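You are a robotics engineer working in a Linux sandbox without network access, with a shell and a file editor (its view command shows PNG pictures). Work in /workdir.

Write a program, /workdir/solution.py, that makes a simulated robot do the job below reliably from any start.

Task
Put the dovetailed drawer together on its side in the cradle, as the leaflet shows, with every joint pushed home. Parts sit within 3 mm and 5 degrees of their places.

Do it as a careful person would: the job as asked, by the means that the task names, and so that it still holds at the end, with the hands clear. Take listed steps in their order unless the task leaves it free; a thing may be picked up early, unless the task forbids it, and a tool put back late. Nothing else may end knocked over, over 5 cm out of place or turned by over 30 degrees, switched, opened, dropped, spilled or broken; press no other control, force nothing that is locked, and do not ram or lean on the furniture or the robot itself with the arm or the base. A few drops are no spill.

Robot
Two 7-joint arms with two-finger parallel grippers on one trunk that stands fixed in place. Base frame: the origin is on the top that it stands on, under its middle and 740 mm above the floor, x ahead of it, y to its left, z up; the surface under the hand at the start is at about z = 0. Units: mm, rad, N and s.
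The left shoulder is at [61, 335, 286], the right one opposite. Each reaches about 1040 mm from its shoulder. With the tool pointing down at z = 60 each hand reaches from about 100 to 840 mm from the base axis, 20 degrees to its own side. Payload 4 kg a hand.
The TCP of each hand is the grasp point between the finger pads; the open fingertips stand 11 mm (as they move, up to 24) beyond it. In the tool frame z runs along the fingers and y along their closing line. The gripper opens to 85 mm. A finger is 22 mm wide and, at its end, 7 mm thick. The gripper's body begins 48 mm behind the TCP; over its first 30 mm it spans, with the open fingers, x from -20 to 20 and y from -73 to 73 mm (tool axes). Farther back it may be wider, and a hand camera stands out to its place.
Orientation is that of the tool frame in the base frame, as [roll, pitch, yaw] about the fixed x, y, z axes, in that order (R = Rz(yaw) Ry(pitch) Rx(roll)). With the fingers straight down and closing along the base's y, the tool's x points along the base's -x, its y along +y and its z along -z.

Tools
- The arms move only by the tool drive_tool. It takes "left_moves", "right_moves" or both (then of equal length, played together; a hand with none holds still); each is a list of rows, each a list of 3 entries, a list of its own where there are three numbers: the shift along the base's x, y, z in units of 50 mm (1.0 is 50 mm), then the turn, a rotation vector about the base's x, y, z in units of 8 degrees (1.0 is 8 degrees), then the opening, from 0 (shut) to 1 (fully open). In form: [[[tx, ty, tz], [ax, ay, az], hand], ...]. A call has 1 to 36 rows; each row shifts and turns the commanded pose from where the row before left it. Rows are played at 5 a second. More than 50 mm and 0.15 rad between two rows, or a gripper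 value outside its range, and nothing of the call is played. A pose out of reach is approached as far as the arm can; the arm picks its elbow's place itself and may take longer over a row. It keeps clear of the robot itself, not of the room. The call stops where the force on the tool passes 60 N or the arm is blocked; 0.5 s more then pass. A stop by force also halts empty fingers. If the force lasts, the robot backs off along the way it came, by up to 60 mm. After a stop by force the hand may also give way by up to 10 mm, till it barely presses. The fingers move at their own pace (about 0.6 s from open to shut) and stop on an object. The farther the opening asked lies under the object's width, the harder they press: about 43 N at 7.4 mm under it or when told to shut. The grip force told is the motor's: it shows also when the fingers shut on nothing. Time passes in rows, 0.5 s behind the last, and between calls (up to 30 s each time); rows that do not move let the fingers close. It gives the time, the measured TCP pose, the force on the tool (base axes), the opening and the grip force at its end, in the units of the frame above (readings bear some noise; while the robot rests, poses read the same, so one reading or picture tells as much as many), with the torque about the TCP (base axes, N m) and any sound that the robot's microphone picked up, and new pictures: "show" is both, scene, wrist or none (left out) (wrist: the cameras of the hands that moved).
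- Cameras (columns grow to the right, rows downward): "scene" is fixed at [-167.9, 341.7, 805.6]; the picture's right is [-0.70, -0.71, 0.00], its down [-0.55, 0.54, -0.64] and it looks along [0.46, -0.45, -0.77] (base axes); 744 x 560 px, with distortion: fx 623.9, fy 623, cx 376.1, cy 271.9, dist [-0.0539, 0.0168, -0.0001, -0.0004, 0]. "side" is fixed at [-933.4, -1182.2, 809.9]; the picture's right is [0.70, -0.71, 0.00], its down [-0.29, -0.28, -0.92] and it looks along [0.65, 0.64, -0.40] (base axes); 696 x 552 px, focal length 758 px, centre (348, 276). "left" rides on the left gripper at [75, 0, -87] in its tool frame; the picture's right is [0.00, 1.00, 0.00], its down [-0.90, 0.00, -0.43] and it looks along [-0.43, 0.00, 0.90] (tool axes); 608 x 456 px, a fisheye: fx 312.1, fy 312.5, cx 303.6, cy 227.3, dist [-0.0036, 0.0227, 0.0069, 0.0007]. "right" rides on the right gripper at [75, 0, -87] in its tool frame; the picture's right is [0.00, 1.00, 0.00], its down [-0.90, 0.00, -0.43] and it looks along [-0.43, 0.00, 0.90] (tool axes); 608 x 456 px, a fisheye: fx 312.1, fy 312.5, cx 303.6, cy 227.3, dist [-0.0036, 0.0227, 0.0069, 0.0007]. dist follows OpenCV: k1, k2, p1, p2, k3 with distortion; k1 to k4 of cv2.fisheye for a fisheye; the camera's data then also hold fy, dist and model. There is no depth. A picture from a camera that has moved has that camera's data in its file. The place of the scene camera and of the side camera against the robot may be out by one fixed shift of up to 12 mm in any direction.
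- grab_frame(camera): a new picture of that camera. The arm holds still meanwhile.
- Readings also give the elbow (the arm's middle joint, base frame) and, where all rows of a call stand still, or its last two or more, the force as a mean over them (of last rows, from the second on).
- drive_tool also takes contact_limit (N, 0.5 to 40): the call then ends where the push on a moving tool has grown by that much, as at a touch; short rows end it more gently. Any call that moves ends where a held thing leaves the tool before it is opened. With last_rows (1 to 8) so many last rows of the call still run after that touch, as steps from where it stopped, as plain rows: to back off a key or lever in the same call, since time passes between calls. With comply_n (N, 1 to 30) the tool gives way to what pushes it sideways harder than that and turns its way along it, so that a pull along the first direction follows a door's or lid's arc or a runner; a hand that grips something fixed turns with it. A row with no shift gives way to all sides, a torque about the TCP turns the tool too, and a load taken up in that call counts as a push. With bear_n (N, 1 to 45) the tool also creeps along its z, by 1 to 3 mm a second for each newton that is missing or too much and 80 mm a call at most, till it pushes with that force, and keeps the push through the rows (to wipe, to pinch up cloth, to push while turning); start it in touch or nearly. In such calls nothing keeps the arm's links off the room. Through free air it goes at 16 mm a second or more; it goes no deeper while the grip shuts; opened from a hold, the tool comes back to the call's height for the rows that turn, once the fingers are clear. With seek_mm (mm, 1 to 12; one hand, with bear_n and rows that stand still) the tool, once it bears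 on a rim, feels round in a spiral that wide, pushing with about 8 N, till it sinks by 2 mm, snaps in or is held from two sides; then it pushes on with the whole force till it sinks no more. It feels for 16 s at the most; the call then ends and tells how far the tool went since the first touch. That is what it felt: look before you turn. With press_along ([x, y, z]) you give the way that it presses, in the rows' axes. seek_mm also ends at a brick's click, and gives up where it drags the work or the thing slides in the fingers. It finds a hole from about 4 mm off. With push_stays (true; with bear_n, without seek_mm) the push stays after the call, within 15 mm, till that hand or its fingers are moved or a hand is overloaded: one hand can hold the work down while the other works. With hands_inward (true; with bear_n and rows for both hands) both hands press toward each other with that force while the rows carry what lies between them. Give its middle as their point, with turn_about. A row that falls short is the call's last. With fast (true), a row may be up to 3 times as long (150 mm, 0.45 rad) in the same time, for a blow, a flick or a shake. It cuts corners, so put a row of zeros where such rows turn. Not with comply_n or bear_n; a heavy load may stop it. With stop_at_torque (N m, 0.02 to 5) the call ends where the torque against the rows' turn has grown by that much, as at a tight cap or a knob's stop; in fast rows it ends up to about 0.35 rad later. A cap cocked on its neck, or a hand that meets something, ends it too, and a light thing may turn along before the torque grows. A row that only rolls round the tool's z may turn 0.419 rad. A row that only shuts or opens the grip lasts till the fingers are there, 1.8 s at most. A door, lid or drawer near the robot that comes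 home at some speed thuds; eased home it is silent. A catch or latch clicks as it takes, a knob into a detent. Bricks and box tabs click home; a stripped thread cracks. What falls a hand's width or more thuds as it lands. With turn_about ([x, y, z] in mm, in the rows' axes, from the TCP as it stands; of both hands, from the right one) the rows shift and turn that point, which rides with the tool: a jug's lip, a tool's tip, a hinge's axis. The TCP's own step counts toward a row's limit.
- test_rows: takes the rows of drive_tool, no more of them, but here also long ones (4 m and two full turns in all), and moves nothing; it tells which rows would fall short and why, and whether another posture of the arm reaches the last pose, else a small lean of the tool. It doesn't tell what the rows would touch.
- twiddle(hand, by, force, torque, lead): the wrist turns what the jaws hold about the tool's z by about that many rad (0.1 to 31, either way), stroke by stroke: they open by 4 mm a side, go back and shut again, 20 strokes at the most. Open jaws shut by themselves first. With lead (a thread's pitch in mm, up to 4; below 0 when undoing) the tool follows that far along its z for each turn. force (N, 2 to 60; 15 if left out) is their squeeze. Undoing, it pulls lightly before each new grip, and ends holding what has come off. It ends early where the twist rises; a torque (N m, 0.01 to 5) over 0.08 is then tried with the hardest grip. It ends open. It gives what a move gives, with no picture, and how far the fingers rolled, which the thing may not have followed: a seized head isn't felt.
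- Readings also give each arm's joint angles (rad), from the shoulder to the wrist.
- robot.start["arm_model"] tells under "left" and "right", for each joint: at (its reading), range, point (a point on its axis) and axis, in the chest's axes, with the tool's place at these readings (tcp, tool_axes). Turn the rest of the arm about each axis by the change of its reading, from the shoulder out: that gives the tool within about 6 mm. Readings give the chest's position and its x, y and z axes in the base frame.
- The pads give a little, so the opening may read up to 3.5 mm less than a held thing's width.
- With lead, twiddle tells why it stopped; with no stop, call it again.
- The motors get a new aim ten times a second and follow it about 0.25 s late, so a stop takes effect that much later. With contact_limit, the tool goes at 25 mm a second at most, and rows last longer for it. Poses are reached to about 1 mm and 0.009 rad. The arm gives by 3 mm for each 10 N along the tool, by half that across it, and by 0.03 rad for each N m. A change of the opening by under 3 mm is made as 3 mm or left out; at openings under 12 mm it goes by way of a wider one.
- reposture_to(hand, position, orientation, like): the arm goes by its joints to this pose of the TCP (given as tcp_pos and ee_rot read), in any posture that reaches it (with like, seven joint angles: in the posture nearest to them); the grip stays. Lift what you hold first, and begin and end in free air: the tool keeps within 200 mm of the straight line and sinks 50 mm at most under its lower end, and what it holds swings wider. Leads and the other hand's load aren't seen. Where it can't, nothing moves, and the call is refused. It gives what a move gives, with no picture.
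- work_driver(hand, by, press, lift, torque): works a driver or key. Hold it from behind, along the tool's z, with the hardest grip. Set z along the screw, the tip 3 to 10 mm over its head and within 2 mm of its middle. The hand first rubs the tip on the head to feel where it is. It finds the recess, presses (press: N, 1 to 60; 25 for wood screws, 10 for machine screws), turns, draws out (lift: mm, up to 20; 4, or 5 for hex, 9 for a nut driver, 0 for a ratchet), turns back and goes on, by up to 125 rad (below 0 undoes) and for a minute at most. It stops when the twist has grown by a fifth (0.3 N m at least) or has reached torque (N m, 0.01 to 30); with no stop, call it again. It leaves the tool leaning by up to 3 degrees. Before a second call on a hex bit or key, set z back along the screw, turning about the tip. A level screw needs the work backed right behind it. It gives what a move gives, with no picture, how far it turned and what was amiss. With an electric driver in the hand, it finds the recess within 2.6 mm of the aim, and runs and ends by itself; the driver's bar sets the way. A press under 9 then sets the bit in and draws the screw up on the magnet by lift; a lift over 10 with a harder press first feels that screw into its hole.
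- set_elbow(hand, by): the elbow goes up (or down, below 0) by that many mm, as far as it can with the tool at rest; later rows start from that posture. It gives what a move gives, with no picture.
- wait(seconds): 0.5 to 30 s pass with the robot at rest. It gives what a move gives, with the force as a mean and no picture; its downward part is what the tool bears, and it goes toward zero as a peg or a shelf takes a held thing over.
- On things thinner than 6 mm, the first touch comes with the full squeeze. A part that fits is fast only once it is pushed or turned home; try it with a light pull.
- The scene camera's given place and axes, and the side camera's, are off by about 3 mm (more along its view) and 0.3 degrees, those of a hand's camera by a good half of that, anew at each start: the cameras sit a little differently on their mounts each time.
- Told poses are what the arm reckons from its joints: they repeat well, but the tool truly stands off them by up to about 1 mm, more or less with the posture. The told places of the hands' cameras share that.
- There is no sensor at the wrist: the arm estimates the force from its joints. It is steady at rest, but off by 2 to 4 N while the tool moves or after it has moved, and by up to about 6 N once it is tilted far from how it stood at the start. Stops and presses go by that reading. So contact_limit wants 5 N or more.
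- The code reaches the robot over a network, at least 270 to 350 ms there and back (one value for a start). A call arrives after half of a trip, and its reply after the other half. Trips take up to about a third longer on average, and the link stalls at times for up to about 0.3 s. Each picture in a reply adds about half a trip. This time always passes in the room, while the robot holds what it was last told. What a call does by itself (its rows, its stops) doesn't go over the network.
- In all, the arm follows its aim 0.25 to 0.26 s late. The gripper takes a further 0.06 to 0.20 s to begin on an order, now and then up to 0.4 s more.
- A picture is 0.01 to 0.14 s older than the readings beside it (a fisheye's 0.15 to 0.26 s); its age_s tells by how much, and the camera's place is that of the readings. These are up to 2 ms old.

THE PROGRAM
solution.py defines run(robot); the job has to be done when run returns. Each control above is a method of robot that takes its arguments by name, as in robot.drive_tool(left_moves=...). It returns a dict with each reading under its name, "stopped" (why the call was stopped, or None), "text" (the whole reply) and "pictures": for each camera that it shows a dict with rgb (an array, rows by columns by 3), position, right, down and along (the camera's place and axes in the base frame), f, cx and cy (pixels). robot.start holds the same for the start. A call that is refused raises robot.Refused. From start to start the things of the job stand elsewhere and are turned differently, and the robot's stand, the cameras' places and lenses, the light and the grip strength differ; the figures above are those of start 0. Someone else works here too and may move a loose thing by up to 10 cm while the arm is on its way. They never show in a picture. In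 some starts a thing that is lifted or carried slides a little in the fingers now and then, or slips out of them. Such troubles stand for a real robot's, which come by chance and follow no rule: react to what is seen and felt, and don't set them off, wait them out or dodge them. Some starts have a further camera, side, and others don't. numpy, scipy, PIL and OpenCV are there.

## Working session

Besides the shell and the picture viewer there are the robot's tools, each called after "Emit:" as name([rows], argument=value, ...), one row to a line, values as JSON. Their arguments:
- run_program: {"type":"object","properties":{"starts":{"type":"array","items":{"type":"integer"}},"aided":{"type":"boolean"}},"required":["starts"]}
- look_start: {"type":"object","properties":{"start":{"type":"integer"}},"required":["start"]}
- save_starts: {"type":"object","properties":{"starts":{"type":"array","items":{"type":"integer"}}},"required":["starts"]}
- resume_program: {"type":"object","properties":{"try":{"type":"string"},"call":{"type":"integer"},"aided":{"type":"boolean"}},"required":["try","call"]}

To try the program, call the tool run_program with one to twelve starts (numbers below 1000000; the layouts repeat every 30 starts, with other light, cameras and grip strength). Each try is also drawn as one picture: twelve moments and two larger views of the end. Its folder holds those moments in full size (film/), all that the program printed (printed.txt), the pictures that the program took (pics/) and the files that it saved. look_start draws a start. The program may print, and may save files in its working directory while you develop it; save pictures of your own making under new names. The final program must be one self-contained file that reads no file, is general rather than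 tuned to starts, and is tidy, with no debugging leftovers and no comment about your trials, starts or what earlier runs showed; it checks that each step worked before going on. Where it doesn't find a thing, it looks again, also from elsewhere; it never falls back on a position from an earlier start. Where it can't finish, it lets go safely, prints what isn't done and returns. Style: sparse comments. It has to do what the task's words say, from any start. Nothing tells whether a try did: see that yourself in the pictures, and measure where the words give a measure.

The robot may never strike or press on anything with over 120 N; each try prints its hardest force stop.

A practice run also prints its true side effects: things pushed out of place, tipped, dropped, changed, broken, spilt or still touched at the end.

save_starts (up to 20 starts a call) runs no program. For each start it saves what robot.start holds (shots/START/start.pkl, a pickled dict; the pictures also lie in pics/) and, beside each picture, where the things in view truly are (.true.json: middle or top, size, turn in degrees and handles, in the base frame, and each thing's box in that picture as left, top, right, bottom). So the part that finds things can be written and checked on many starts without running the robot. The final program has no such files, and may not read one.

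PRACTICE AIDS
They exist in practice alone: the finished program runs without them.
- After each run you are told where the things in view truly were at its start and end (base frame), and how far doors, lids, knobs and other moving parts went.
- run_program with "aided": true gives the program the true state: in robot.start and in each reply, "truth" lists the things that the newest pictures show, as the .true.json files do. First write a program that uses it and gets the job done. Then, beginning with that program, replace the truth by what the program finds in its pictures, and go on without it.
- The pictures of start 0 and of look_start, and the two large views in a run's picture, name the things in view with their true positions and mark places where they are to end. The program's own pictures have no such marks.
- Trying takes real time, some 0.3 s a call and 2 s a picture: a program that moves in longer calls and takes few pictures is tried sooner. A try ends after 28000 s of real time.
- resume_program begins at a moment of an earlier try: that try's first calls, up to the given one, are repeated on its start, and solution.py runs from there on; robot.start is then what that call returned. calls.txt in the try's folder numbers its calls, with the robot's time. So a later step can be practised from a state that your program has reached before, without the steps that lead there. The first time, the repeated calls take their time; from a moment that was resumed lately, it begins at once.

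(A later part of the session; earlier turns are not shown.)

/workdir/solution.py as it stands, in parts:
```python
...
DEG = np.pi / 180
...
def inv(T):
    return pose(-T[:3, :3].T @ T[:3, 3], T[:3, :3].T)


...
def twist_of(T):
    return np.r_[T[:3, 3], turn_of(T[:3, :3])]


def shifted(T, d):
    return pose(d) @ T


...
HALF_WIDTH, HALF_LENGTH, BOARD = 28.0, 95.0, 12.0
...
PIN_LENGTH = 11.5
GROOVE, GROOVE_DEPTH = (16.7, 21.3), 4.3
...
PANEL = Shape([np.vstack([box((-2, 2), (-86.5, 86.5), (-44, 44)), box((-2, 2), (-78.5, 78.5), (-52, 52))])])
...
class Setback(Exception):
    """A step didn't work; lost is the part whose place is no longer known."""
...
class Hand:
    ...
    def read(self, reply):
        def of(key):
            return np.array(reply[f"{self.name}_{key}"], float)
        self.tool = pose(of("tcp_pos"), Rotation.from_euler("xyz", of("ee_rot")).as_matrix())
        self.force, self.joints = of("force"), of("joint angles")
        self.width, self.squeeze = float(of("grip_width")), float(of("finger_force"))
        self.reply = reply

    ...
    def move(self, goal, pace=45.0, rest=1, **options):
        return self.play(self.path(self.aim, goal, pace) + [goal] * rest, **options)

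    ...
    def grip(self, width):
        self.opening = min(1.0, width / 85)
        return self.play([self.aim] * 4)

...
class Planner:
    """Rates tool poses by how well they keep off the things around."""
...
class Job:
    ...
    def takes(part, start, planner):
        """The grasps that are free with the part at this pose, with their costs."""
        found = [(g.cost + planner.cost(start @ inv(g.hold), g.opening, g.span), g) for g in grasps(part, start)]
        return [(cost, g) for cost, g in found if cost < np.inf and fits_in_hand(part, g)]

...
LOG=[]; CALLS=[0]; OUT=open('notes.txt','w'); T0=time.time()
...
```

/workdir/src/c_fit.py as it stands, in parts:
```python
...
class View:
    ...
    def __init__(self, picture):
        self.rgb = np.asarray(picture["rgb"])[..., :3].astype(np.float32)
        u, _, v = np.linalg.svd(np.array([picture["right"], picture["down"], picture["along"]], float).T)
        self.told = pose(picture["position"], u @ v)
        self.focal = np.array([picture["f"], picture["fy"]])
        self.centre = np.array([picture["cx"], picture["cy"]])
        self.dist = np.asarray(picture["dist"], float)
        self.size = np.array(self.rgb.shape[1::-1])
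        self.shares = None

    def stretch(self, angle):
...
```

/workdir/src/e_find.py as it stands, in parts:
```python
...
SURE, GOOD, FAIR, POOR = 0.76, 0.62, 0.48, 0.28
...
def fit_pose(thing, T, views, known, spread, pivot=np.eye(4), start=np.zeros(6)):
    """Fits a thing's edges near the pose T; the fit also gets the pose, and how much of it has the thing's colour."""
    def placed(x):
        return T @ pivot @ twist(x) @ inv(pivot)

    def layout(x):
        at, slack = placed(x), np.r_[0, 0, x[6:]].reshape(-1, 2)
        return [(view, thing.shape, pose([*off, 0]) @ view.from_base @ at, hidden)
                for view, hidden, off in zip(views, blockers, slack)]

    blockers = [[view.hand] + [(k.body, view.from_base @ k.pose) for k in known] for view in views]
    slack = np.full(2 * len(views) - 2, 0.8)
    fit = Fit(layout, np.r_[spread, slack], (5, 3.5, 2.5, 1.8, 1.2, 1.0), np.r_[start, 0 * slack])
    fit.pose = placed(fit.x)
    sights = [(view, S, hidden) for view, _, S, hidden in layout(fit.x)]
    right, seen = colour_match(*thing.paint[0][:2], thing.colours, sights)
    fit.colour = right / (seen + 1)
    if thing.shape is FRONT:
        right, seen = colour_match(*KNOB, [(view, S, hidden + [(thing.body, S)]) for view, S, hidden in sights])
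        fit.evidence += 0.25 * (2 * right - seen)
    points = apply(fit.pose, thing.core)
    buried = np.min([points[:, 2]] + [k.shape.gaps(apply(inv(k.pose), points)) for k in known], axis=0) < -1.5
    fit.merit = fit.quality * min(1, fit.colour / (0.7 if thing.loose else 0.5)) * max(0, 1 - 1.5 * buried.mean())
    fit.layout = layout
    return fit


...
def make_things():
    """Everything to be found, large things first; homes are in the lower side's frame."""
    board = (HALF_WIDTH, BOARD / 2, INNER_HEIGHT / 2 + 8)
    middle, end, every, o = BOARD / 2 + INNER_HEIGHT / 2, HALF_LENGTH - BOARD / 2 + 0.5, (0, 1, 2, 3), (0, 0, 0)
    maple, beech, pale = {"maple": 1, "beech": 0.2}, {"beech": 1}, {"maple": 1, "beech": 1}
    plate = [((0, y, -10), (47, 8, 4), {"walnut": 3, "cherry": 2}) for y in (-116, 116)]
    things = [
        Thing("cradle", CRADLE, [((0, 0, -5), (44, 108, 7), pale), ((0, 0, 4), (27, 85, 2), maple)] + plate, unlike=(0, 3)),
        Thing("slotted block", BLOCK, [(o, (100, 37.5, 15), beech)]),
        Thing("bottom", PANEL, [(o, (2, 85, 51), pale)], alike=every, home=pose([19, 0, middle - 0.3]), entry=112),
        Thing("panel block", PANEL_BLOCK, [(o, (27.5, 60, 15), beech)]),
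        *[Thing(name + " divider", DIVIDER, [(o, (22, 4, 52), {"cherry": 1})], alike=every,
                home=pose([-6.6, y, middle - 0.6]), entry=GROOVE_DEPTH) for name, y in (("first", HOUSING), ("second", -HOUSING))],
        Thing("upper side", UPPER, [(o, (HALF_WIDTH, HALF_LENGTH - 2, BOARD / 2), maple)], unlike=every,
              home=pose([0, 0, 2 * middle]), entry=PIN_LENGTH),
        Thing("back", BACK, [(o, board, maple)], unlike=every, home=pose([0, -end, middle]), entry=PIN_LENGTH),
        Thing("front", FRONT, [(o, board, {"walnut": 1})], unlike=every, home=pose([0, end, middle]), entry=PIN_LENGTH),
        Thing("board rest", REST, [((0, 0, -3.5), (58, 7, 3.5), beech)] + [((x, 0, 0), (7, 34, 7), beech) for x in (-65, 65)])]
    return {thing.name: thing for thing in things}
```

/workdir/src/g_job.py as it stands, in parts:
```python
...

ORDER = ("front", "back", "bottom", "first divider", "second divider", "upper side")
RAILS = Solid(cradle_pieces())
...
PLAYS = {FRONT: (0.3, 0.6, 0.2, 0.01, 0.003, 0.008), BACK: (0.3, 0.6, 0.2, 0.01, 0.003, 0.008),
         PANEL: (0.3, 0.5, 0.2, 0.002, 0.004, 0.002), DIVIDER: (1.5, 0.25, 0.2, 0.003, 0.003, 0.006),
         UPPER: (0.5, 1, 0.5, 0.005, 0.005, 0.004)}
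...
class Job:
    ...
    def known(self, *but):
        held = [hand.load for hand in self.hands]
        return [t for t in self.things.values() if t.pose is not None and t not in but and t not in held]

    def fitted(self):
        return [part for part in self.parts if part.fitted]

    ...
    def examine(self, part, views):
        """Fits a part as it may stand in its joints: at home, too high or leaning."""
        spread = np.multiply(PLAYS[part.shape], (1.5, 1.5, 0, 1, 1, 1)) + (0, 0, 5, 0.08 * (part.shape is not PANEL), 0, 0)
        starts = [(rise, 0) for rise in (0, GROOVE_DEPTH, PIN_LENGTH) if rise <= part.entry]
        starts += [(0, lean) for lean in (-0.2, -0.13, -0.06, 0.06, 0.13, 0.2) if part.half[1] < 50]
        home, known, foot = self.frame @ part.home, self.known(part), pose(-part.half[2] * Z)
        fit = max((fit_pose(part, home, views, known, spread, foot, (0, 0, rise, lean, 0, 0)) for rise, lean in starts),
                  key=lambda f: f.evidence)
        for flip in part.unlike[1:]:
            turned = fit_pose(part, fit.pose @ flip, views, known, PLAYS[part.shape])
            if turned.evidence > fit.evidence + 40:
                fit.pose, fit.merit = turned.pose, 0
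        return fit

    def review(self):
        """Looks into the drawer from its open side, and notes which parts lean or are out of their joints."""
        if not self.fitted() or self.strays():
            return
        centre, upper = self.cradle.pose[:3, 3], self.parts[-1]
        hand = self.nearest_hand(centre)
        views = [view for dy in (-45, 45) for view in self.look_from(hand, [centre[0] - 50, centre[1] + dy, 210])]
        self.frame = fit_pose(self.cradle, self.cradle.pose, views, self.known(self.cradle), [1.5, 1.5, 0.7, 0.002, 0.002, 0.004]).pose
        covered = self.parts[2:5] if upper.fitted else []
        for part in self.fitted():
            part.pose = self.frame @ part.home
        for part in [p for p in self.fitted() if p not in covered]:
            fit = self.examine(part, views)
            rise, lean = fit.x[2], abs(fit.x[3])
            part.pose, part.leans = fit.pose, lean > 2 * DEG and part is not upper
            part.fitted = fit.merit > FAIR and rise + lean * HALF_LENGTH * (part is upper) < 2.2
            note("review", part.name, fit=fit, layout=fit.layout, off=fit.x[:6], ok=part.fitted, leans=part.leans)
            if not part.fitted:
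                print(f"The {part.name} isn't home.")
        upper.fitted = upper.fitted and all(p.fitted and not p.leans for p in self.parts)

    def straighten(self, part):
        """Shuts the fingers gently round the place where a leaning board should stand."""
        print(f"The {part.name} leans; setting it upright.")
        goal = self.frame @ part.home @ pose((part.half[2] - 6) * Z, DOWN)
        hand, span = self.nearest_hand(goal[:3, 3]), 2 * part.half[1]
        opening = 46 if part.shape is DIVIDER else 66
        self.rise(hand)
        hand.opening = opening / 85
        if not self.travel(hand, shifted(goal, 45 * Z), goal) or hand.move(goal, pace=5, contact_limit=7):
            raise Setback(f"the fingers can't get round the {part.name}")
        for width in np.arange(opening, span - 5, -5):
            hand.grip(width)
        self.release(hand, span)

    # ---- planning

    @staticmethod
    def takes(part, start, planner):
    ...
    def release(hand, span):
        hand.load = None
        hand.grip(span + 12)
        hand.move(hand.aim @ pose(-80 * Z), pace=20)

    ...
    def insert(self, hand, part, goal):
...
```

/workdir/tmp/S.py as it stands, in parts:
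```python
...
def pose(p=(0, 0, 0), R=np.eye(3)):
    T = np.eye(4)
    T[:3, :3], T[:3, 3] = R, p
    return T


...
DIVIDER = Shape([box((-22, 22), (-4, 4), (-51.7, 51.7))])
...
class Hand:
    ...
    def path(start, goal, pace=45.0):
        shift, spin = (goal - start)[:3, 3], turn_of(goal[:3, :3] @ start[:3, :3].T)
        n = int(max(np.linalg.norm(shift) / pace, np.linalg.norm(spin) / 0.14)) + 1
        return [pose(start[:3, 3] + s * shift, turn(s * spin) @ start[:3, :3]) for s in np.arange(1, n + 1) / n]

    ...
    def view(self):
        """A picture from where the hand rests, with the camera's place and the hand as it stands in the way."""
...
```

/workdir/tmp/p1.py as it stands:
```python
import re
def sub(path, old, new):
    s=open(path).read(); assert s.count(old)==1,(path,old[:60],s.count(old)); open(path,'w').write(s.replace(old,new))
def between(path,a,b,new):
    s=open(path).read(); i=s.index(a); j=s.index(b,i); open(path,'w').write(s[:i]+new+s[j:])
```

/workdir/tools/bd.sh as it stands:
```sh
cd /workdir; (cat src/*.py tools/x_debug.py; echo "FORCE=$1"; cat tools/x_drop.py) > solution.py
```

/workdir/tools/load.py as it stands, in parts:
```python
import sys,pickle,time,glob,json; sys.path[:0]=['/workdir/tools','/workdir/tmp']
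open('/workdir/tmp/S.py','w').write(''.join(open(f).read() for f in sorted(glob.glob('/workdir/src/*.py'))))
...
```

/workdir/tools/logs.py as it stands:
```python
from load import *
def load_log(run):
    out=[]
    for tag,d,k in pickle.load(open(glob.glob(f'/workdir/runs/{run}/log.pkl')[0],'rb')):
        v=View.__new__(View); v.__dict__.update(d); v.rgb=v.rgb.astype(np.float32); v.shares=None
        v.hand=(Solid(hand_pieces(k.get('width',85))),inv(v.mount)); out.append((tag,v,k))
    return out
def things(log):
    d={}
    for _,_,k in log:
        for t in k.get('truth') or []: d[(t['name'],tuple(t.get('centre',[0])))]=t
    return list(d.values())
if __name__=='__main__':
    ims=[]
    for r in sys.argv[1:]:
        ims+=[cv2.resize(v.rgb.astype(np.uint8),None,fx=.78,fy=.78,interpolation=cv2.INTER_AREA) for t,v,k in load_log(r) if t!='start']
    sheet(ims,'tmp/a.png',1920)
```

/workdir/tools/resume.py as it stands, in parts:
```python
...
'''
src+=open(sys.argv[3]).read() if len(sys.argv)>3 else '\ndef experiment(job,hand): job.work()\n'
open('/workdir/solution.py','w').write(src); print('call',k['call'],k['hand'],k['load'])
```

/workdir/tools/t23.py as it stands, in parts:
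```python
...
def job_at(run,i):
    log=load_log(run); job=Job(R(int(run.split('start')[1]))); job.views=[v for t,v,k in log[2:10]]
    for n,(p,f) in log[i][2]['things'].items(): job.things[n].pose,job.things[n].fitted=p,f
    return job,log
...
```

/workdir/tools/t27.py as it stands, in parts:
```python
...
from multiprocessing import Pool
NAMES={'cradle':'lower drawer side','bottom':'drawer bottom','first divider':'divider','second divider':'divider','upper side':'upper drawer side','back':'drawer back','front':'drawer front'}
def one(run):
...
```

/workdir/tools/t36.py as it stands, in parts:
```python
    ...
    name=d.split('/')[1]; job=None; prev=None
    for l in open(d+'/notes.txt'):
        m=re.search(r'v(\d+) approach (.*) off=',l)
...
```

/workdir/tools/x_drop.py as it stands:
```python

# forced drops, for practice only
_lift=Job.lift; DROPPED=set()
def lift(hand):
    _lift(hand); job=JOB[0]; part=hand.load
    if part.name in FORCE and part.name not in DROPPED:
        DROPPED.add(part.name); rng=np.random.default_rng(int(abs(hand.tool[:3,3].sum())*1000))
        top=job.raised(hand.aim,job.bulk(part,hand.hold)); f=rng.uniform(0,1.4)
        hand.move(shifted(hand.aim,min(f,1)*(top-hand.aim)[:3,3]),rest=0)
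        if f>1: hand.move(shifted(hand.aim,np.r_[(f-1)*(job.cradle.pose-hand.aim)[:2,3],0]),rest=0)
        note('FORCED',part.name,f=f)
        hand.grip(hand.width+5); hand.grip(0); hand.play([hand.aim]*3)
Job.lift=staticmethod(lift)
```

```bash
cd /workdir && export OMP_NUM_THREADS=1 OPENBLAS_NUM_THREADS=1; cat > tmp/p3.py <<'E'
import sys; sys.path.insert(0,'/workdir/tmp')
from p1 import *
F='/workdir/src/e_find.py'
sub(F,'''    slack = np.full(2 * len(views) - 2, 0.8)
''','''    slack = np.repeat([view.slack for view in views[1:]], 2)
''')
sub('/workdir/src/c_fit.py','''        self.shares = None
''','''        self.shares, self.slack = None, 0.8
''')
sub('/workdir/tools/logs.py','v.shares=None','v.shares=None; v.slack=0.8')
E
python tmp/p3.py; cat > tools/t38.py <<'E'
from t23 import *
import re
out=[]
for d in sorted(sum([glob.glob('runs/'+a) for a in sys.argv[2:]],[])):
    name=d.split('/')[1]; job=None; seen=set()
    for l in open(d+'/notes.txt'):
        m=re.search(r'v(\d+) review (first divider|upper side)',l)
        if not m or m[1] in seen: continue
        i=int(m[1]); seen.add(m[1])
        if job is None: job,log=job_at(name,i)
        for n,(p,f) in log[i][2]['things'].items(): job.things[n].pose,job.things[n].fitted=p,f
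        t=log[i][2].get('truth') or []; low=[x['centre'] for x in t if x['name']=='lower drawer side']
        if not low or m[2]=='upper side': continue
        views=[log[i-1][1],log[i][1]]
        fit=fit_pose(job.cradle,job.cradle.pose,views,job.known(job.cradle),[1.5,1.5,.7,.002,.002,.004]); job.frame=fit.pose
        for p in job.fitted(): p.pose=job.frame@p.home
        res={}
        for var in (0,1):
            if var: views[1].from_base=pose([*fit.x[6:],0])@views[1].from_base; views[1].slack=0.1
            for p in job.fitted():
                f=job.examine(p,views); res[p.name,var]=f.x[:4]
                if p.shape is DIVIDER and var:
                    sp=np.multiply(PLAYS[DIVIDER],(2.5,1.5,1,1,1,1)); hs=[fit_pose(p,job.frame@p.home@pose(h*Z),views,job.known(p),sp) for h in (0,4.3)]
                    res[p.name,2]=np.r_[hs[0].x[:3],hs[0].evidence-hs[1].evidence]
        ds=[np.subtract(x['centre'],low[0]) for x in t if x['name']=='divider']
        for nm,y in (('first divider',28),('second divider',-28)):
            v=[v for v in ds if abs(v[1]-y)<10 and abs(v[0])<25]
            if v: res[nm,'t']=v[0]
        out.append((name,i,res))
        pickle.dump(out,open(sys.argv[1],'wb'))
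E
(timeout 570 python tools/t38.py tmp/r1.pkl "034*15[19]" "037*192" "038*201" "040*" > tmp/o1.txt 2>&1 &) ; timeout 570 python tools/t38.py tmp/r2.pkl "041*" > tmp/o2.txt 2>&1; sleep 5; tail -3 tmp/o1.txt tmp/o2.txt; cat > tmp/e.py <<'E'
import pickle,numpy as np
np.set_printoptions(precision=2,suppress=True)
R=pickle.load(open('/workdir/tmp/r1.pkl','rb'))+pickle.load(open('/workdir/tmp/r2.pkl','rb'))
for nm in ('front','back','bottom'):
    for var in (0,1):
        a=np.array([r[nm,var] for _,_,r in R if (nm,var) in r]); print(nm,var,len(a),'z %.2f+-%.2f max %.2f'%(a[:,2].mean(),a[:,2].std(),a[:,2].max()),'lean max %.3f'%np.abs(a[:,3]).max())
for var in (0,1,2):
    rows=[(r[nm,var],r[nm,'t'],n,i) for n,i,r in R for nm in ('first divider','second divider') if (nm,var) in r and (nm,'t') in r]
    a=np.array([np.r_[x,t] for x,t,_,_ in rows]); e=a[:,0]-6.6-a[:,4]
    print('div',var,len(a),'xerr %.2f+-%.2f'%(e.mean(),e.std()),'z %.2f+-%.2f max %.2f'%(a[:,2].mean(),a[:,2].std(),a[:,2].max()),'last min %.3f mean %.3f'%(a[:,3].min(),a[:,3].mean()))
    for x in np.unique(a[:,4]): s=a[a[:,4]==x,0]-6.6; print('    ',x,len(s),s.min().round(1),s.mean().round(1),s.max().round(1))
E
python tmp/e.py
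```

```text
front 0 54 z -1.57+-0.71 max -0.08 lean max 0.012
front 1 54 z -0.32+-0.39 max 0.52 lean max 0.012
back 0 54 z -1.25+-0.58 max 0.16 lean max 0.008
back 1 54 z -0.51+-0.43 max 0.68 lean max 0.008
bottom 0 54 z -1.96+-1.01 max 0.64 lean max 0.002
bottom 1 54 z -2.01+-0.93 max -0.13 lean max 0.003
div 0 82 xerr -0.36+-0.80 z -1.02+-1.34 max 4.40 last min -0.010 mean -0.004
     -11.0 1 -10.7 -10.7 -10.7
     -10.0 3 -9.1 -8.9 -8.8
     -9.0 1 -8.6 -8.6 -8.6
     -8.0 2 -8.8 -7.6 -6.3
     -7.0 28 -8.8 -7.3 -5.9
     -6.0 44 -9.0 -6.6 -4.9
     -5.0 3 -5.9 -4.9 -4.2
div 1 82 xerr -0.88+-0.93 z -0.39+-0.77 max 2.01 last min -0.009 mean -0.004
     -11.0 1 -6.7 -6.7 -6.7
     -10.0 3 -10.2 -9.5 -9.2
     -9.0 1 -9.3 -9.3 -9.3
     -8.0 2 -9.4 -8.1 -6.9
     -7.0 28 -8.5 -7.7 -6.8
     -6.0 44 -8.5 -7.2 -5.8
     -5.0 3 -7.0 -6.1 -4.9
div 2 82 xerr -0.96+-0.93 z -0.11+-0.12 max 0.28 last min 5.670 mean 35.289
     -11.0 1 -7.0 -7.0 -7.0
     -10.0 3 -10.3 -9.6 -9.1
     -9.0 1 -9.5 -9.5 -9.5
     -8.0 2 -9.6 -8.2 -6.9
     -7.0 28 -8.6 -7.8 -6.6
     -6.0 44 -8.4 -7.3 -5.9
     -5.0 3 -7.1 -6.3 -5.0tail: option used in invalid context -- 3
```

```bash
cd /workdir && export OMP_NUM_THREADS=1 OPENBLAS_NUM_THREADS=1; cat > tmp/p3.py <<'E'
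import sys; sys.path.insert(0,'/workdir/tmp')
from p1 import *
G='/workdir/src/g_job.py'
sub(G,'''        """Fits a part as it may stand in its joints: at home, too high or leaning."""''','''        """Fits a part as it may stand in its joints: at home, too high, leaning or too far out."""''')
sub(G,'''        starts = [(rise, 0) for rise in (0, GROOVE_DEPTH, PIN_LENGTH) if rise <= part.entry]
        starts += [(0, lean) for lean in (-0.2, -0.13, -0.06, 0.06, 0.13, 0.2) if part.half[1] < 50]
''','''        starts = [(0, rise, 0) for rise in (0, GROOVE_DEPTH, PIN_LENGTH) if rise <= part.entry]
        starts += [(0, 0, lean) for lean in (-0.2, -0.13, -0.06, 0.06, 0.13, 0.2) if part.half[1] < 50]
        starts += [(out, 0, 0) for out in (-4, -8) if part.shape is DIVIDER]
''')
sub(G,'(0, 0, rise, lean, 0, 0)) for rise, lean in starts),','(out, 0, rise, lean, 0, 0)) for out, rise, lean in starts),')
sub(G,'notes which parts lean or are out of their joints','notes which parts stand askew or are out of their joints')
sub(G,'''        self.frame = fit_pose(self.cradle, self.cradle.pose, views, self.known(self.cradle), [1.5, 1.5, 0.7, 0.002, 0.002, 0.004]).pose
        covered = self.parts[2:5] if upper.fitted else []
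''','''        if len(views) < 2:
            raise Setback("the drawer can't be looked into")
        fit = fit_pose(self.cradle, self.cradle.pose, views, self.known(self.cradle), [1.5, 1.5, 0.7, 0.002, 0.002, 0.004])
        views[1].from_base, views[1].slack = shifted(views[1].from_base, [*fit.x[6:], 0]), 0.1
        self.frame, covered = fit.pose, self.parts[2:5] if upper.fitted else []
''')
sub(G,'''            rise, lean = fit.x[2], abs(fit.x[3])
            part.pose, part.leans = fit.pose, lean > 2 * DEG and part is not upper
            part.fitted = fit.merit > FAIR and rise + lean * HALF_LENGTH * (part is upper) < 2.2
''','''            out, rise, lean = -fit.x[0], fit.x[2], abs(fit.x[3])
            part.pose, part.leans = fit.pose, (lean > 2 * DEG or out > 2) and part.half[1] < 50
            part.fitted = fit.merit > FAIR and rise + lean * HALF_LENGTH * (part is upper) < (1 if part.shape is PANEL else 2.2)
''')
sub(G,'''        """Shuts the fingers gently round the place where a leaning board should stand."""
        print(f"The {part.name} leans; setting it upright.")
''','''        """Shuts the fingers gently round the place where a board should stand, and slides it in if it sticks out."""
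        print(f"The {part.name} stands askew; setting it right.")
''')
sub(G,'''            hand.grip(width)
        self.release(hand, span)
''','''            hand.grip(width)
        out = (inv(part.pose) @ self.frame @ part.home)[0, 3]
        if out > 2:
            hand.move(shifted(hand.aim, (out - 0.6) * self.frame[:3, 0]), pace=1, contact_limit=7)
        self.release(hand, span)
''')
for f in (G,'/workdir/src/e_find.py'):
    s=open(f).read().replace('.leans','.askew'); open(f,'w').write(s)
E
python tmp/p3.py; grep -n "leans\|askew" src/*.py | cut -c1-140; python tools/resume.py 041_start212 63; sed -i 's/^def experiment(job,hand): job.work()/def experiment(job,hand): job.review(); job.work()/' solution.py
```

```text
src/e_find.py:92:        self.loose, self.pose, self.fitted, self.askew = home is not None, None, False, False
src/f_plan.py:21:    a part that is taken askew may roll to a narrower one."""
src/g_job.py:181:        """Looks into the drawer from its open side, and notes which parts stand askew or are out of their joints."""
src/g_job.py:197:            part.pose, part.askew = fit.pose, (lean > 2 * DEG or out > 2) and part.half[1] < 50
src/g_job.py:199:            note("review", part.name, fit=fit, layout=fit.layout, off=fit.x[:6], ok=part.fitted, leans=part.askew)
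src/g_job.py:202:        upper.fitted = upper.fitted and all(p.fitted and not p.askew for p in self.parts)
src/g_job.py:206:        print(f"The {part.name} stands askew; setting it right.")
src/g_job.py:607:        return next((part for part in self.parts if part.askew or not part.fitted), None)
src/g_job.py:638:        undone = [part.name for part in self.parts if part.askew or not part.fitted]
call 217 left None
```

Emit:
resume_program(try="041_start212", call=217, aided=true)

```text
start 212: the program ran to its end; ended at 851 s after 50 calls; force stops 0; side effects: none; picture: runs/042_start212/film.png
truly, at the start (base frame, mm): drawer front middle [139.0, 143.0, 60.0], turned -131.0 degrees; drawer back middle [428.0, 287.0, 68.0], turned 9.0 degrees; drawer bottom middle [252.0, -154.0, 60.0], turned 9.0 degrees; divider middle [330.0, 271.0, 60.0], turned 9.0 degrees; divider middle [379.0, 279.0, 60.0], turned 9.0 degrees; upper drawer side middle [290.0, -347.0, 10.0], turned 93.0 degrees; drawer leaflet middle [604.0, -215.0, 133.0], turned -92.0 degrees; carton leaflet middle [631.0, 355.0, 133.0], turned 90.0 degrees; lower drawer side middle [320.0, 20.0, 15.0], turned -90.0 degrees; slim diamond middle [470.0, 375.0, 10.0], turned -83.0 degrees; slim diamond middle [470.0, 470.0, 10.0], turned -99.0 degrees; slim diamond middle [375.0, 422.0, 10.0], turned -86.0 degrees; panel block middle [252.0, -157.0, 15.0], turned -81.0 degrees; slotted block middle [354.0, 275.0, 15.0], turned 9.0 degrees; slim diamond middle [280.0, 375.0, 10.0], turned -96.0 degrees; slim diamond middle [280.0, 470.0, 10.0], turned -82.0 degrees
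truly, at the end (base frame, mm): drawer front middle [320.0, 120.0, 69.0], turned -90.0 degrees; drawer back middle [321.0, -69.0, 69.0], turned -90.0 degrees; drawer bottom middle [340.0, 22.0, 69.0], turned -90.0 degrees; divider middle [314.0, 48.0, 69.0], turned -90.0 degrees; divider middle [314.0, -8.0, 69.0], turned -90.0 degrees; upper drawer side middle [321.0, 21.0, 123.0], turned -90.0 degrees; lower drawer side middle [321.0, 20.0, 15.0], turned -90.0 degrees; panel block middle [252.0, -155.0, 15.0], turned -82.0 degrees; slotted block middle [355.0, 275.0, 15.0], turned 9.0 degrees; slim diamond middle [280.0, 470.0, 10.0], turned -82.0 degrees; slim diamond middle [280.0, 375.0, 10.0], turned -96.0 degrees; slim diamond middle [375.0, 422.0, 10.0], turned -86.0 degrees; slim diamond middle [470.0, 470.0, 10.0], turned -99.0 degrees; slim diamond middle [470.0, 375.0, 10.0], turned -83.0 degrees; ten-sided frame middle [335.0, 650.0, 12.0], turned -90.0 degrees; board rest middle [301.0, -291.0, 7.0], turned -124.0 degrees
The second divider stands askew; setting it right.
fitted [1, 1, 1, 1, 1, 1] calls 50 views 13
```

```bash
cd /workdir; python - <<'E'
import glob,re,collections,numpy as np
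C=collections.Counter(); S=collections.Counter(); L=collections.defaultdict(list); runs=0; sl=collections.defaultdict(list)
for f in sorted(glob.glob('/workdir/runs/*/notes.txt')):
    t=open(f).read()
    if 'FORCED' in t: continue
    runs+=1
    for m in re.finditer(r' grip (.*) width',t): C[m[1]]+=1
    for m in re.finditer(r'SETBACK the (.*) slipped',t): S[m[1]]+=1; L[m[1]].append(f.split('/')[3][:3]+':'+f.split('/')[3][9:])
    for m in re.finditer(r'slip (.*) firm.*bx=\[ *(\S+) .*moved=True',t): sl[m[1]].append(float(m[2]))
print(runs)
for k in C: print(k,C[k],S[k],L[k][:12],'slides>3:',sum(np.array(sl[k])>3),np.round(sorted(sl[k])[-5:]))
E
```

```text
97
front 117 6 ['025:104', '025:94', '034:158', '037:195', '038:174', '038:174'] slides>3: 16 [ 7.  8. 15. 15. 23.]
back 68 1 ['022:92'] slides>3: 11 [ 7.  8. 11. 12. 13.]
bottom 74 1 ['025:95'] slides>3: 5 [ 5.  7.  9. 19. 20.]
first divider 67 0 [] slides>3: 4 [ 2.  7.  8.  9. 11.]
second divider 66 0 [] slides>3: 5 [ 4.  5.  7.  8. 13.]
upper side 85 16 ['025:92', '025:94', '026:92', '037:163', '037:194', '037:194', '038:174', '038:174', '038:174', '038:174', '038:174', '040:206'] slides>3: 13 [ 6.  6.  6.  7. 11.]
```

```bash
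cd /workdir && bash tools/bd.sh "['bottom']"; cat >> solution.py <<'E'
_carry=Job.carry
def carry(self,part,fit=True):
    if part.name=='bottom' and part.name in DROPPED:
        planner=Planner(part,self.known(part),0); self.hands[0].view(); print('landed',twist_of(part.pose),'normal z %.2f'%part.pose[2,0],'takes',len(self.takes(part,part.pose,planner)),'call',CALLS[0],'view',len(LOG)-1); raise RuntimeError
    _carry(self,part,fit)
Job.carry=carry
traceback.format_exc=lambda:''
E
```

```text
(no output)
```

Emit:
run_program(starts=[230,233,236,239,242,245,248,251], aided=true)

```text
start 230: the program ran to its end; ended at 598 s after 199 calls; force stops 0; side effects: none; picture: runs/043_start230/film.png
truly, at the start (base frame, mm): drawer front middle [438.0, 145.0, 60.0], turned -93.0 degrees; drawer back middle [313.0, 284.0, 68.0], turned 14.0 degrees; drawer bottom middle [354.0, -171.0, 60.0], turned -4.0 degrees; divider middle [216.0, 260.0, 60.0], turned 14.0 degrees; divider middle [264.0, 272.0, 60.0], turned 14.0 degrees; upper drawer side middle [389.0, -10.0, 6.0], turned -116.0 degrees; carton leaflet middle [581.0, 355.0, 133.0], turned 90.0 degrees; slim diamond middle [420.0, 375.0, 10.0], turned -83.0 degrees; slim diamond middle [325.0, 422.0, 10.0], turned -86.0 degrees; slim diamond middle [420.0, 470.0, 10.0], turned -99.0 degrees; drawer leaflet middle [579.0, -153.0, 133.0], turned -93.0 degrees; slotted block middle [240.0, 266.0, 15.0], turned 14.0 degrees; slim diamond middle [230.0, 375.0, 10.0], turned -96.0 degrees; slim diamond middle [230.0, 470.0, 10.0], turned -82.0 degrees; panel block middle [354.0, -174.0, 15.0], turned -94.0 degrees; lower drawer side middle [270.0, 20.0, 15.0], turned -90.0 degrees
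truly, at the end (base frame, mm): drawer front middle [269.0, 120.0, 69.0], turned -90.0 degrees; drawer back middle [269.0, -57.0, 69.0], turned -90.0 degrees; drawer bottom middle [338.0, -95.0, 35.0], turned 13.0 degrees; divider middle [215.0, 260.0, 60.0], turned 14.0 degrees; divider middle [264.0, 272.0, 60.0], turned 14.0 degrees; upper drawer side middle [389.0, -10.0, 6.0], turned -116.0 degrees; lower drawer side middle [269.0, 21.0, 15.0], turned -90.0 degrees; panel block middle [354.0, -175.0, 15.0], turned -91.0 degrees; drawer leaflet middle [579.0, -153.0, 133.0], turned -93.0 degrees; slotted block middle [240.0, 266.0, 15.0], turned 14.0 degrees; slim diamond middle [325.0, 422.0, 10.0], turned -86.0 degrees; slim diamond middle [230.0, 470.0, 10.0], turned -82.0 degrees; board rest middle [320.0, -275.0, 7.0], turned -90.0 degrees; slim diamond middle [230.0, 375.0, 10.0], turned -96.0 degrees; slim diamond middle [420.0, 470.0, 10.0], turned -99.0 degrees; slim diamond middle [420.0, 375.0, 10.0], turned -83.0 degrees
Setback: the bottom slipped out of the fingers.
landed [337.38 -95.82  34.27  -0.76   0.6    1.68] normal z -0.75 takes 27 call 199 view 58

start 233: the program ran to its end; ended at 507 s after 146 calls; force stops 0; side effects: none; picture: runs/043_start233/film.png
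truly, at the start (base frame, mm): drawer front middle [476.0, 79.0, 60.0], turned 86.0 degrees; drawer back middle [386.0, 209.0, 68.0], turned -4.0 degrees; drawer bottom middle [318.0, -186.0, 60.0], turned 8.0 degrees; divider middle [287.0, 216.0, 60.0], turned -4.0 degrees; divider middle [337.0, 213.0, 60.0], turned -4.0 degrees; upper drawer side middle [324.0, -322.0, 20.0], turned 5.0 degrees; drawer leaflet middle [627.0, -169.0, 133.0], turned -90.0 degrees; carton leaflet middle [631.0, 355.0, 133.0], turned 90.0 degrees; panel block middle [318.0, -188.0, 15.0], turned -82.0 degrees; slim diamond middle [470.0, 375.0, 10.0], turned -83.0 degrees; slotted block middle [312.0, 214.0, 15.0], turned -4.0 degrees; lower drawer side middle [320.0, 20.0, 15.0], turned -90.0 degrees; slim diamond middle [375.0, 422.0, 10.0], turned -86.0 degrees; board rest middle [324.0, -322.0, 7.0], turned -85.0 degrees; slim diamond middle [470.0, 470.0, 10.0], turned -99.0 degrees; slim diamond middle [280.0, 375.0, 10.0], turned -96.0 degrees
truly, at the end (base frame, mm): drawer front middle [320.0, 119.0, 69.0], turned -90.0 degrees; drawer back middle [321.0, -69.0, 69.0], turned -90.0 degrees; drawer bottom middle [318.0, -138.0, 27.0], turned 9.0 degrees; divider middle [287.0, 216.0, 60.0], turned -4.0 degrees; divider middle [337.0, 213.0, 60.0], turned -4.0 degrees; upper drawer side middle [324.0, -322.0, 20.0], turned 5.0 degrees; lower drawer side middle [320.0, 20.0, 15.0], turned -90.0 degrees; slotted block middle [312.0, 214.0, 15.0], turned -4.0 degrees; panel block middle [318.0, -188.0, 15.0], turned -82.0 degrees; slim diamond middle [280.0, 470.0, 10.0], turned -82.0 degrees; slim diamond middle [280.0, 375.0, 10.0], turned -96.0 degrees; slim diamond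 middle [375.0, 422.0, 10.0], turned -86.0 degrees; slim diamond middle [470.0, 470.0, 10.0], turned -99.0 degrees; slim diamond middle [470.0, 375.0, 10.0], turned -83.0 degrees; ten-sided frame middle [335.0, 650.0, 12.0], turned -90.0 degrees; drawer leaflet middle [627.0, -169.0, 133.0], turned -90.0 degrees
Setback: the bottom slipped out of the fingers.
The back stands askew; setting it right.
landed [ 317.87 -138.     25.92   -1.48    1.26    1.21] normal z -0.98 takes 0 call 146 view 47

start 236: the program ran to its end; ended at 485 s after 133 calls; force stops 0; side effects: none; picture: runs/043_start236/film.png
truly, at the start (base frame, mm): drawer front middle [439.0, 87.0, 60.0], turned 9.0 degrees; drawer back middle [339.0, 235.0, 68.0], turned 17.0 degrees; drawer bottom middle [250.0, -175.0, 60.0], turned 5.0 degrees; divider middle [244.0, 206.0, 60.0], turned 17.0 degrees; divider middle [292.0, 221.0, 60.0], turned 17.0 degrees; upper drawer side middle [367.0, -324.0, 17.0], turned -174.0 degrees; drawer leaflet middle [589.0, -100.0, 133.0], turned -90.0 degrees; carton leaflet middle [581.0, 355.0, 133.0], turned 90.0 degrees; slotted block middle [268.0, 213.0, 15.0], turned 17.0 degrees; panel block middle [251.0, -177.0, 15.0], turned -85.0 degrees; lower drawer side middle [270.0, 20.0, 15.0], turned -90.0 degrees; slim diamond middle [420.0, 375.0, 10.0], turned -83.0 degrees; board rest middle [318.0, -283.0, 7.0], turned -86.0 degrees; slim diamond middle [325.0, 422.0, 10.0], turned -86.0 degrees; slim diamond middle [230.0, 375.0, 10.0], turned -96.0 degrees; slim diamond middle [420.0, 470.0, 10.0], turned -99.0 degrees
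truly, at the end (base frame, mm): drawer front middle [270.0, 119.0, 69.0], turned -90.0 degrees; drawer back middle [269.0, -69.0, 69.0], turned -90.0 degrees; drawer bottom middle [199.0, -131.0, 25.0], turned -25.0 degrees; divider middle [244.0, 206.0, 60.0], turned 17.0 degrees; divider middle [292.0, 221.0, 60.0], turned 17.0 degrees; upper drawer side middle [367.0, -324.0, 17.0], turned -174.0 degrees; lower drawer side middle [270.0, 20.0, 15.0], turned -90.0 degrees; slotted block middle [268.0, 213.0, 15.0], turned 17.0 degrees; panel block middle [251.0, -177.0, 15.0], turned -85.0 degrees; slim diamond middle [325.0, 422.0, 10.0], turned -86.0 degrees; slim diamond middle [230.0, 470.0, 10.0], turned -82.0 degrees; slim diamond middle [230.0, 375.0, 10.0], turned -96.0 degrees; slim diamond middle [420.0, 470.0, 10.0], turned -99.0 degrees; slim diamond middle [420.0, 375.0, 10.0], turned -83.0 degrees; ten-sided frame middle [285.0, 650.0, 12.0], turned -90.0 degrees; carton leaflet middle [581.0, 355.0, 133.0], turned 90.0 degrees
Setback: the bottom slipped out of the fingers.
The back stands askew; setting it right.
landed [ 199.32 -130.65   24.37    1.35    0.7    -1.58] normal z -0.96 takes 0 call 133 view 43

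start 239: the program ran to its end; ended at 460 s after 125 calls; force stops 0; side effects: none; picture: runs/043_start239/film.png
truly, at the start (base frame, mm): drawer front middle [454.0, 10.0, 60.0], turned -32.0 degrees; drawer back middle [448.0, 237.0, 68.0], turned 13.0 degrees; drawer bottom middle [392.0, -164.0, 60.0], turned -7.0 degrees; divider middle [351.0, 215.0, 60.0], turned 13.0 degrees; divider middle [400.0, 226.0, 60.0], turned 13.0 degrees; upper drawer side middle [429.0, -397.0, 16.0], turned 85.0 degrees; drawer leaflet middle [638.0, -102.0, 133.0], turned -94.0 degrees; panel block middle [392.0, -167.0, 15.0], turned -97.0 degrees; slotted block middle [375.0, 221.0, 15.0], turned 13.0 degrees; slim diamond middle [470.0, 375.0, 10.0], turned -83.0 degrees; lower drawer side middle [320.0, 20.0, 15.0], turned -90.0 degrees; slim diamond middle [280.0, 375.0, 10.0], turned -96.0 degrees; slim diamond middle [375.0, 422.0, 10.0], turned -86.0 degrees; carton leaflet middle [631.0, 355.0, 133.0], turned 90.0 degrees; board rest middle [393.0, -307.0, 7.0], turned -110.0 degrees; slim diamond middle [470.0, 470.0, 10.0], turned -99.0 degrees
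truly, at the end (base frame, mm): drawer front middle [320.0, 118.0, 69.0], turned -90.0 degrees; drawer back middle [320.0, -70.0, 69.0], turned -90.0 degrees; drawer bottom middle [393.0, -133.0, 29.0], turned 6.0 degrees; divider middle [351.0, 215.0, 60.0], turned 13.0 degrees; divider middle [400.0, 226.0, 60.0], turned 13.0 degrees; upper drawer side middle [429.0, -397.0, 16.0], turned 85.0 degrees; lower drawer side middle [320.0, 19.0, 15.0], turned -90.0 degrees; slotted block middle [375.0, 221.0, 15.0], turned 13.0 degrees; panel block middle [392.0, -167.0, 15.0], turned -97.0 degrees; slim diamond middle [280.0, 470.0, 10.0], turned -82.0 degrees; slim diamond middle [280.0, 375.0, 10.0], turned -96.0 degrees; slim diamond middle [375.0, 422.0, 10.0], turned -86.0 degrees; slim diamond middle [470.0, 470.0, 10.0], turned -99.0 degrees; slim diamond middle [470.0, 375.0, 10.0], turned -83.0 degrees; ten-sided frame middle [335.0, 650.0, 12.0], turned -90.0 degrees; drawer leaflet middle [638.0, -102.0, 133.0], turned -94.0 degrees
Setback: the bottom slipped out of the fingers.
landed [ 392.83 -135.23   28.27   -1.57    1.5     1.13] normal z -0.91 takes 0 call 125 view 42

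start 242: the program ran to its end; ended at 468 s after 116 calls; force stops 0; side effects: none; picture: runs/043_start242/film.png
truly, at the start (base frame, mm): drawer front middle [139.0, 143.0, 60.0], turned -131.0 degrees; drawer back middle [428.0, 287.0, 68.0], turned 9.0 degrees; drawer bottom middle [252.0, -154.0, 60.0], turned 9.0 degrees; divider middle [330.0, 271.0, 60.0], turned 9.0 degrees; divider middle [379.0, 279.0, 60.0], turned 9.0 degrees; upper drawer side middle [290.0, -347.0, 10.0], turned 93.0 degrees; drawer leaflet middle [604.0, -215.0, 133.0], turned -92.0 degrees; lower drawer side middle [320.0, 20.0, 15.0], turned -90.0 degrees; carton leaflet middle [631.0, 355.0, 133.0], turned 90.0 degrees; slim diamond middle [470.0, 470.0, 10.0], turned -99.0 degrees; panel block middle [252.0, -157.0, 15.0], turned -81.0 degrees; slim diamond middle [470.0, 375.0, 10.0], turned -83.0 degrees; slim diamond middle [375.0, 422.0, 10.0], turned -86.0 degrees; board rest middle [301.0, -292.0, 7.0], turned -124.0 degrees; slim diamond middle [280.0, 470.0, 10.0], turned -82.0 degrees; slotted block middle [354.0, 275.0, 15.0], turned 9.0 degrees
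truly, at the end (base frame, mm): drawer front middle [320.0, 119.0, 69.0], turned -90.0 degrees; drawer back middle [320.0, -70.0, 69.0], turned -90.0 degrees; drawer bottom middle [253.0, -152.0, 60.0], turned 8.0 degrees; divider middle [330.0, 271.0, 60.0], turned 9.0 degrees; divider middle [379.0, 279.0, 60.0], turned 9.0 degrees; upper drawer side middle [290.0, -347.0, 10.0], turned 93.0 degrees; lower drawer side middle [320.0, 20.0, 15.0], turned -90.0 degrees; panel block middle [252.0, -156.0, 15.0], turned -82.0 degrees; slotted block middle [354.0, 275.0, 15.0], turned 9.0 degrees; slim diamond middle [280.0, 470.0, 10.0], turned -82.0 degrees; slim diamond middle [280.0, 375.0, 10.0], turned -96.0 degrees; slim diamond middle [375.0, 422.0, 10.0], turned -86.0 degrees; slim diamond middle [470.0, 470.0, 10.0], turned -99.0 degrees; slim diamond middle [470.0, 375.0, 10.0], turned -83.0 degrees; ten-sided frame middle [335.0, 650.0, 12.0], turned -90.0 degrees; board rest middle [301.0, -292.0, 7.0], turned -124.0 degrees
Setback: the bottom slipped out of the fingers.
landed [ 253.44 -152.4    56.75   -0.08    0.07    1.72] normal z -0.09 takes 80 call 116 view 41

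start 245: the program ran to its end; ended at 528 s after 133 calls; force stops 0; side effects: none; picture: runs/043_start245/film.png
truly, at the start (base frame, mm): drawer front middle [326.0, -24.0, 60.0], turned -123.0 degrees; drawer back middle [356.0, 266.0, 68.0], turned -10.0 degrees; drawer bottom middle [222.0, -159.0, 60.0], turned 30.0 degrees; divider middle [257.0, 282.0, 60.0], turned -10.0 degrees; divider middle [306.0, 274.0, 60.0], turned -10.0 degrees; upper drawer side middle [303.0, -353.0, 15.0], turned -128.0 degrees; carton leaflet middle [531.0, 355.0, 133.0], turned 90.0 degrees; drawer leaflet middle [528.0, -106.0, 133.0], turned -89.0 degrees; brown carton left top flap middle [783.0, 260.0, 8.0], turned to 0.0 degrees (shut 90.0, open 0.0); brown carton front top flap middle [779.0, 290.0, 2.0], turned to 0.0 degrees (shut 90.0, open 0.0); knob pack middle [750.0, 110.0, 16.0], turned -176.0 degrees; slim diamond middle [370.0, 375.0, 10.0], turned -83.0 degrees; brown carton back top flap middle [779.0, 420.0, 10.0], turned to 0.0 degrees (shut 90.0, open 0.0); slotted block middle [282.0, 278.0, 15.0], turned -10.0 degrees; slim diamond middle [370.0, 470.0, 10.0], turned -99.0 degrees; brown carton left wall middle [860.0, 260.0, 8.0], turned to 2.0 degrees (shut 90.0, open 0.0)
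truly, at the end (base frame, mm): drawer front middle [219.0, 119.0, 69.0], turned -90.0 degrees; drawer back middle [219.0, -70.0, 69.0], turned -90.0 degrees; drawer bottom middle [109.0, -118.0, 10.0], turned 33.0 degrees; divider middle [257.0, 282.0, 60.0], turned -10.0 degrees; divider middle [306.0, 274.0, 60.0], turned -10.0 degrees; upper drawer side middle [303.0, -353.0, 15.0], turned -128.0 degrees; lower drawer side middle [219.0, 20.0, 15.0], turned -90.0 degrees; panel block middle [223.0, -161.0, 15.0], turned -59.0 degrees; slotted block middle [282.0, 278.0, 15.0], turned -10.0 degrees; slim diamond middle [275.0, 422.0, 10.0], turned -86.0 degrees; slim diamond middle [370.0, 470.0, 10.0], turned -99.0 degrees; slim diamond middle [370.0, 375.0, 10.0], turned -83.0 degrees; slim diamond middle [180.0, 375.0, 10.0], turned -96.0 degrees; slim diamond middle [180.0, 470.0, 10.0], turned -82.0 degrees; carton leaflet middle [531.0, 355.0, 133.0], turned 90.0 degrees; ten-sided frame middle [235.0, 650.0, 12.0], turned -90.0 degrees
truly, parts that move: brown carton left top flap turns from 90 (shut) to 0 (open) degrees: 0 at the start, 0 to 0 on the way, 0 at the end; brown carton front top flap turns from 90 (shut) to 0 (open) degrees: 0 at the start, 0 to 0 on the way, 0 at the end; brown carton back top flap turns from 90 (shut) to 0 (open) degrees: 0 at the start, 0 to 0 on the way, 0 at the end; brown carton left wall turns from 90 (shut) to 0 (open) degrees: 2 at the start, 2 to 2 on the way, 2 at the end
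Setback: the bottom slipped out of the fingers.
landed [ 108.57 -117.6     7.68    0.83    1.37   -0.71] normal z -1.00 takes 0 call 133 view 45

start 248: the program ran to its end; ended at 1395 s after 330 calls; force stops 0; side effects: none; picture: runs/043_start248/film.png
truly, at the start (base frame, mm): drawer front middle [421.0, 204.0, 60.0], turned 112.0 degrees; drawer back middle [280.0, 246.0, 68.0], turned 23.0 degrees; drawer bottom middle [296.0, -161.0, 60.0], turned -26.0 degrees; divider middle [188.0, 207.0, 60.0], turned 23.0 degrees; divider middle [234.0, 227.0, 60.0], turned 23.0 degrees; upper drawer side middle [247.0, -374.0, 6.0], turned 179.0 degrees; carton leaflet middle [581.0, 355.0, 133.0], turned 90.0 degrees; slim diamond middle [420.0, 375.0, 10.0], turned -83.0 degrees; drawer leaflet middle [574.0, -132.0, 133.0], turned -86.0 degrees; lower drawer side middle [270.0, 20.0, 15.0], turned -90.0 degrees; slim diamond middle [420.0, 470.0, 10.0], turned -99.0 degrees; slim diamond middle [325.0, 422.0, 10.0], turned -86.0 degrees; panel block middle [295.0, -163.0, 15.0], turned -116.0 degrees; slim diamond middle [230.0, 375.0, 10.0], turned -96.0 degrees; slotted block middle [211.0, 217.0, 15.0], turned 23.0 degrees; board rest middle [320.0, -275.0, 7.0], turned -90.0 degrees
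truly, at the end (base frame, mm): drawer front middle [271.0, 120.0, 69.0], turned -90.0 degrees; drawer back middle [270.0, -70.0, 69.0], turned -90.0 degrees; drawer bottom middle [294.0, -165.0, 60.0], turned -26.0 degrees; divider middle [188.0, 207.0, 60.0], turned 23.0 degrees; divider middle [234.0, 227.0, 60.0], turned 23.0 degrees; upper drawer side middle [247.0, -374.0, 6.0], turned 179.0 degrees; lower drawer side middle [270.0, 20.0, 15.0], turned -90.0 degrees; slotted block middle [211.0, 217.0, 15.0], turned 23.0 degrees; panel block middle [295.0, -163.0, 15.0], turned -116.0 degrees; slim diamond middle [325.0, 422.0, 10.0], turned -86.0 degrees; slim diamond middle [230.0, 470.0, 10.0], turned -82.0 degrees; slim diamond middle [230.0, 375.0, 10.0], turned -96.0 degrees; slim diamond middle [420.0, 470.0, 10.0], turned -99.0 degrees; slim diamond middle [420.0, 375.0, 10.0], turned -83.0 degrees; ten-sided frame middle [285.0, 650.0, 12.0], turned -90.0 degrees; board rest middle [320.0, -275.0, 7.0], turned -90.0 degrees
truly, parts that move: brown carton left top flap turns from 90 (shut) to 0 (open) degrees: 0 at the start, 0 to 0 on the way, 0 at the end
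Setback: the front slipped out of the fingers.
Setback: the front slipped out of the fingers.
Setback: the front slipped out of the fingers.
Setback: the front slipped out of the fingers.
Setback: the front slipped out of the fingers.
Setback: the bottom slipped out of the fingers.
landed [ 295.03 -165.37   59.05    0.02   -0.03    1.12] normal z 0.03 takes 72 call 330 view 119

start 251: the program ran to its end; ended at 508 s after 126 calls; force stops 0; side effects: none; picture: runs/043_start251/film.png
truly, at the start (base frame, mm): drawer front middle [348.0, 79.0, 60.0], turned -157.0 degrees; drawer back middle [392.0, 188.0, 68.0], turned -6.0 degrees; drawer bottom middle [325.0, -196.0, 60.0], turned 14.0 degrees; divider middle [292.0, 198.0, 60.0], turned -6.0 degrees; divider middle [342.0, 193.0, 60.0], turned -6.0 degrees; upper drawer side middle [329.0, -329.0, 20.0], turned -177.0 degrees; drawer leaflet middle [580.0, -170.0, 133.0], turned -101.0 degrees; panel block middle [325.0, -198.0, 15.0], turned -76.0 degrees; carton leaflet middle [581.0, 305.0, 133.0], turned 90.0 degrees; slotted block middle [317.0, 196.0, 15.0], turned -6.0 degrees; board rest middle [357.0, -346.0, 7.0], turned -86.0 degrees; lower drawer side middle [270.0, -30.0, 15.0], turned -90.0 degrees; slim diamond middle [420.0, 325.0, 10.0], turned -83.0 degrees; slim diamond middle [325.0, 372.0, 10.0], turned -86.0 degrees; slim diamond middle [420.0, 420.0, 10.0], turned -99.0 degrees; slim diamond middle [230.0, 325.0, 10.0], turned -96.0 degrees
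truly, at the end (base frame, mm): drawer front middle [270.0, 70.0, 69.0], turned -90.0 degrees; drawer back middle [269.0, -120.0, 69.0], turned -90.0 degrees; drawer bottom middle [328.0, -201.0, 60.0], turned 13.0 degrees; divider middle [292.0, 198.0, 60.0], turned -6.0 degrees; divider middle [342.0, 193.0, 60.0], turned -6.0 degrees; upper drawer side middle [329.0, -329.0, 20.0], turned -177.0 degrees; lower drawer side middle [270.0, -30.0, 15.0], turned -90.0 degrees; slotted block middle [317.0, 196.0, 15.0], turned -6.0 degrees; panel block middle [325.0, -198.0, 15.0], turned -77.0 degrees; slim diamond middle [230.0, 420.0, 10.0], turned -82.0 degrees; slim diamond middle [325.0, 372.0, 10.0], turned -86.0 degrees; slim diamond middle [230.0, 325.0, 10.0], turned -96.0 degrees; slim diamond middle [420.0, 420.0, 10.0], turned -99.0 degrees; ten-sided frame middle [285.0, 600.0, 12.0], turned -90.0 degrees; slim diamond middle [420.0, 325.0, 10.0], turned -83.0 degrees; drawer leaflet middle [580.0, -170.0, 133.0], turned -101.0 degrees
Setback: the bottom slipped out of the fingers.
landed [ 328.83 -201.55   58.83    0.06    0.08   -1.34] normal z -0.09 takes 65 call 126 view 42
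```

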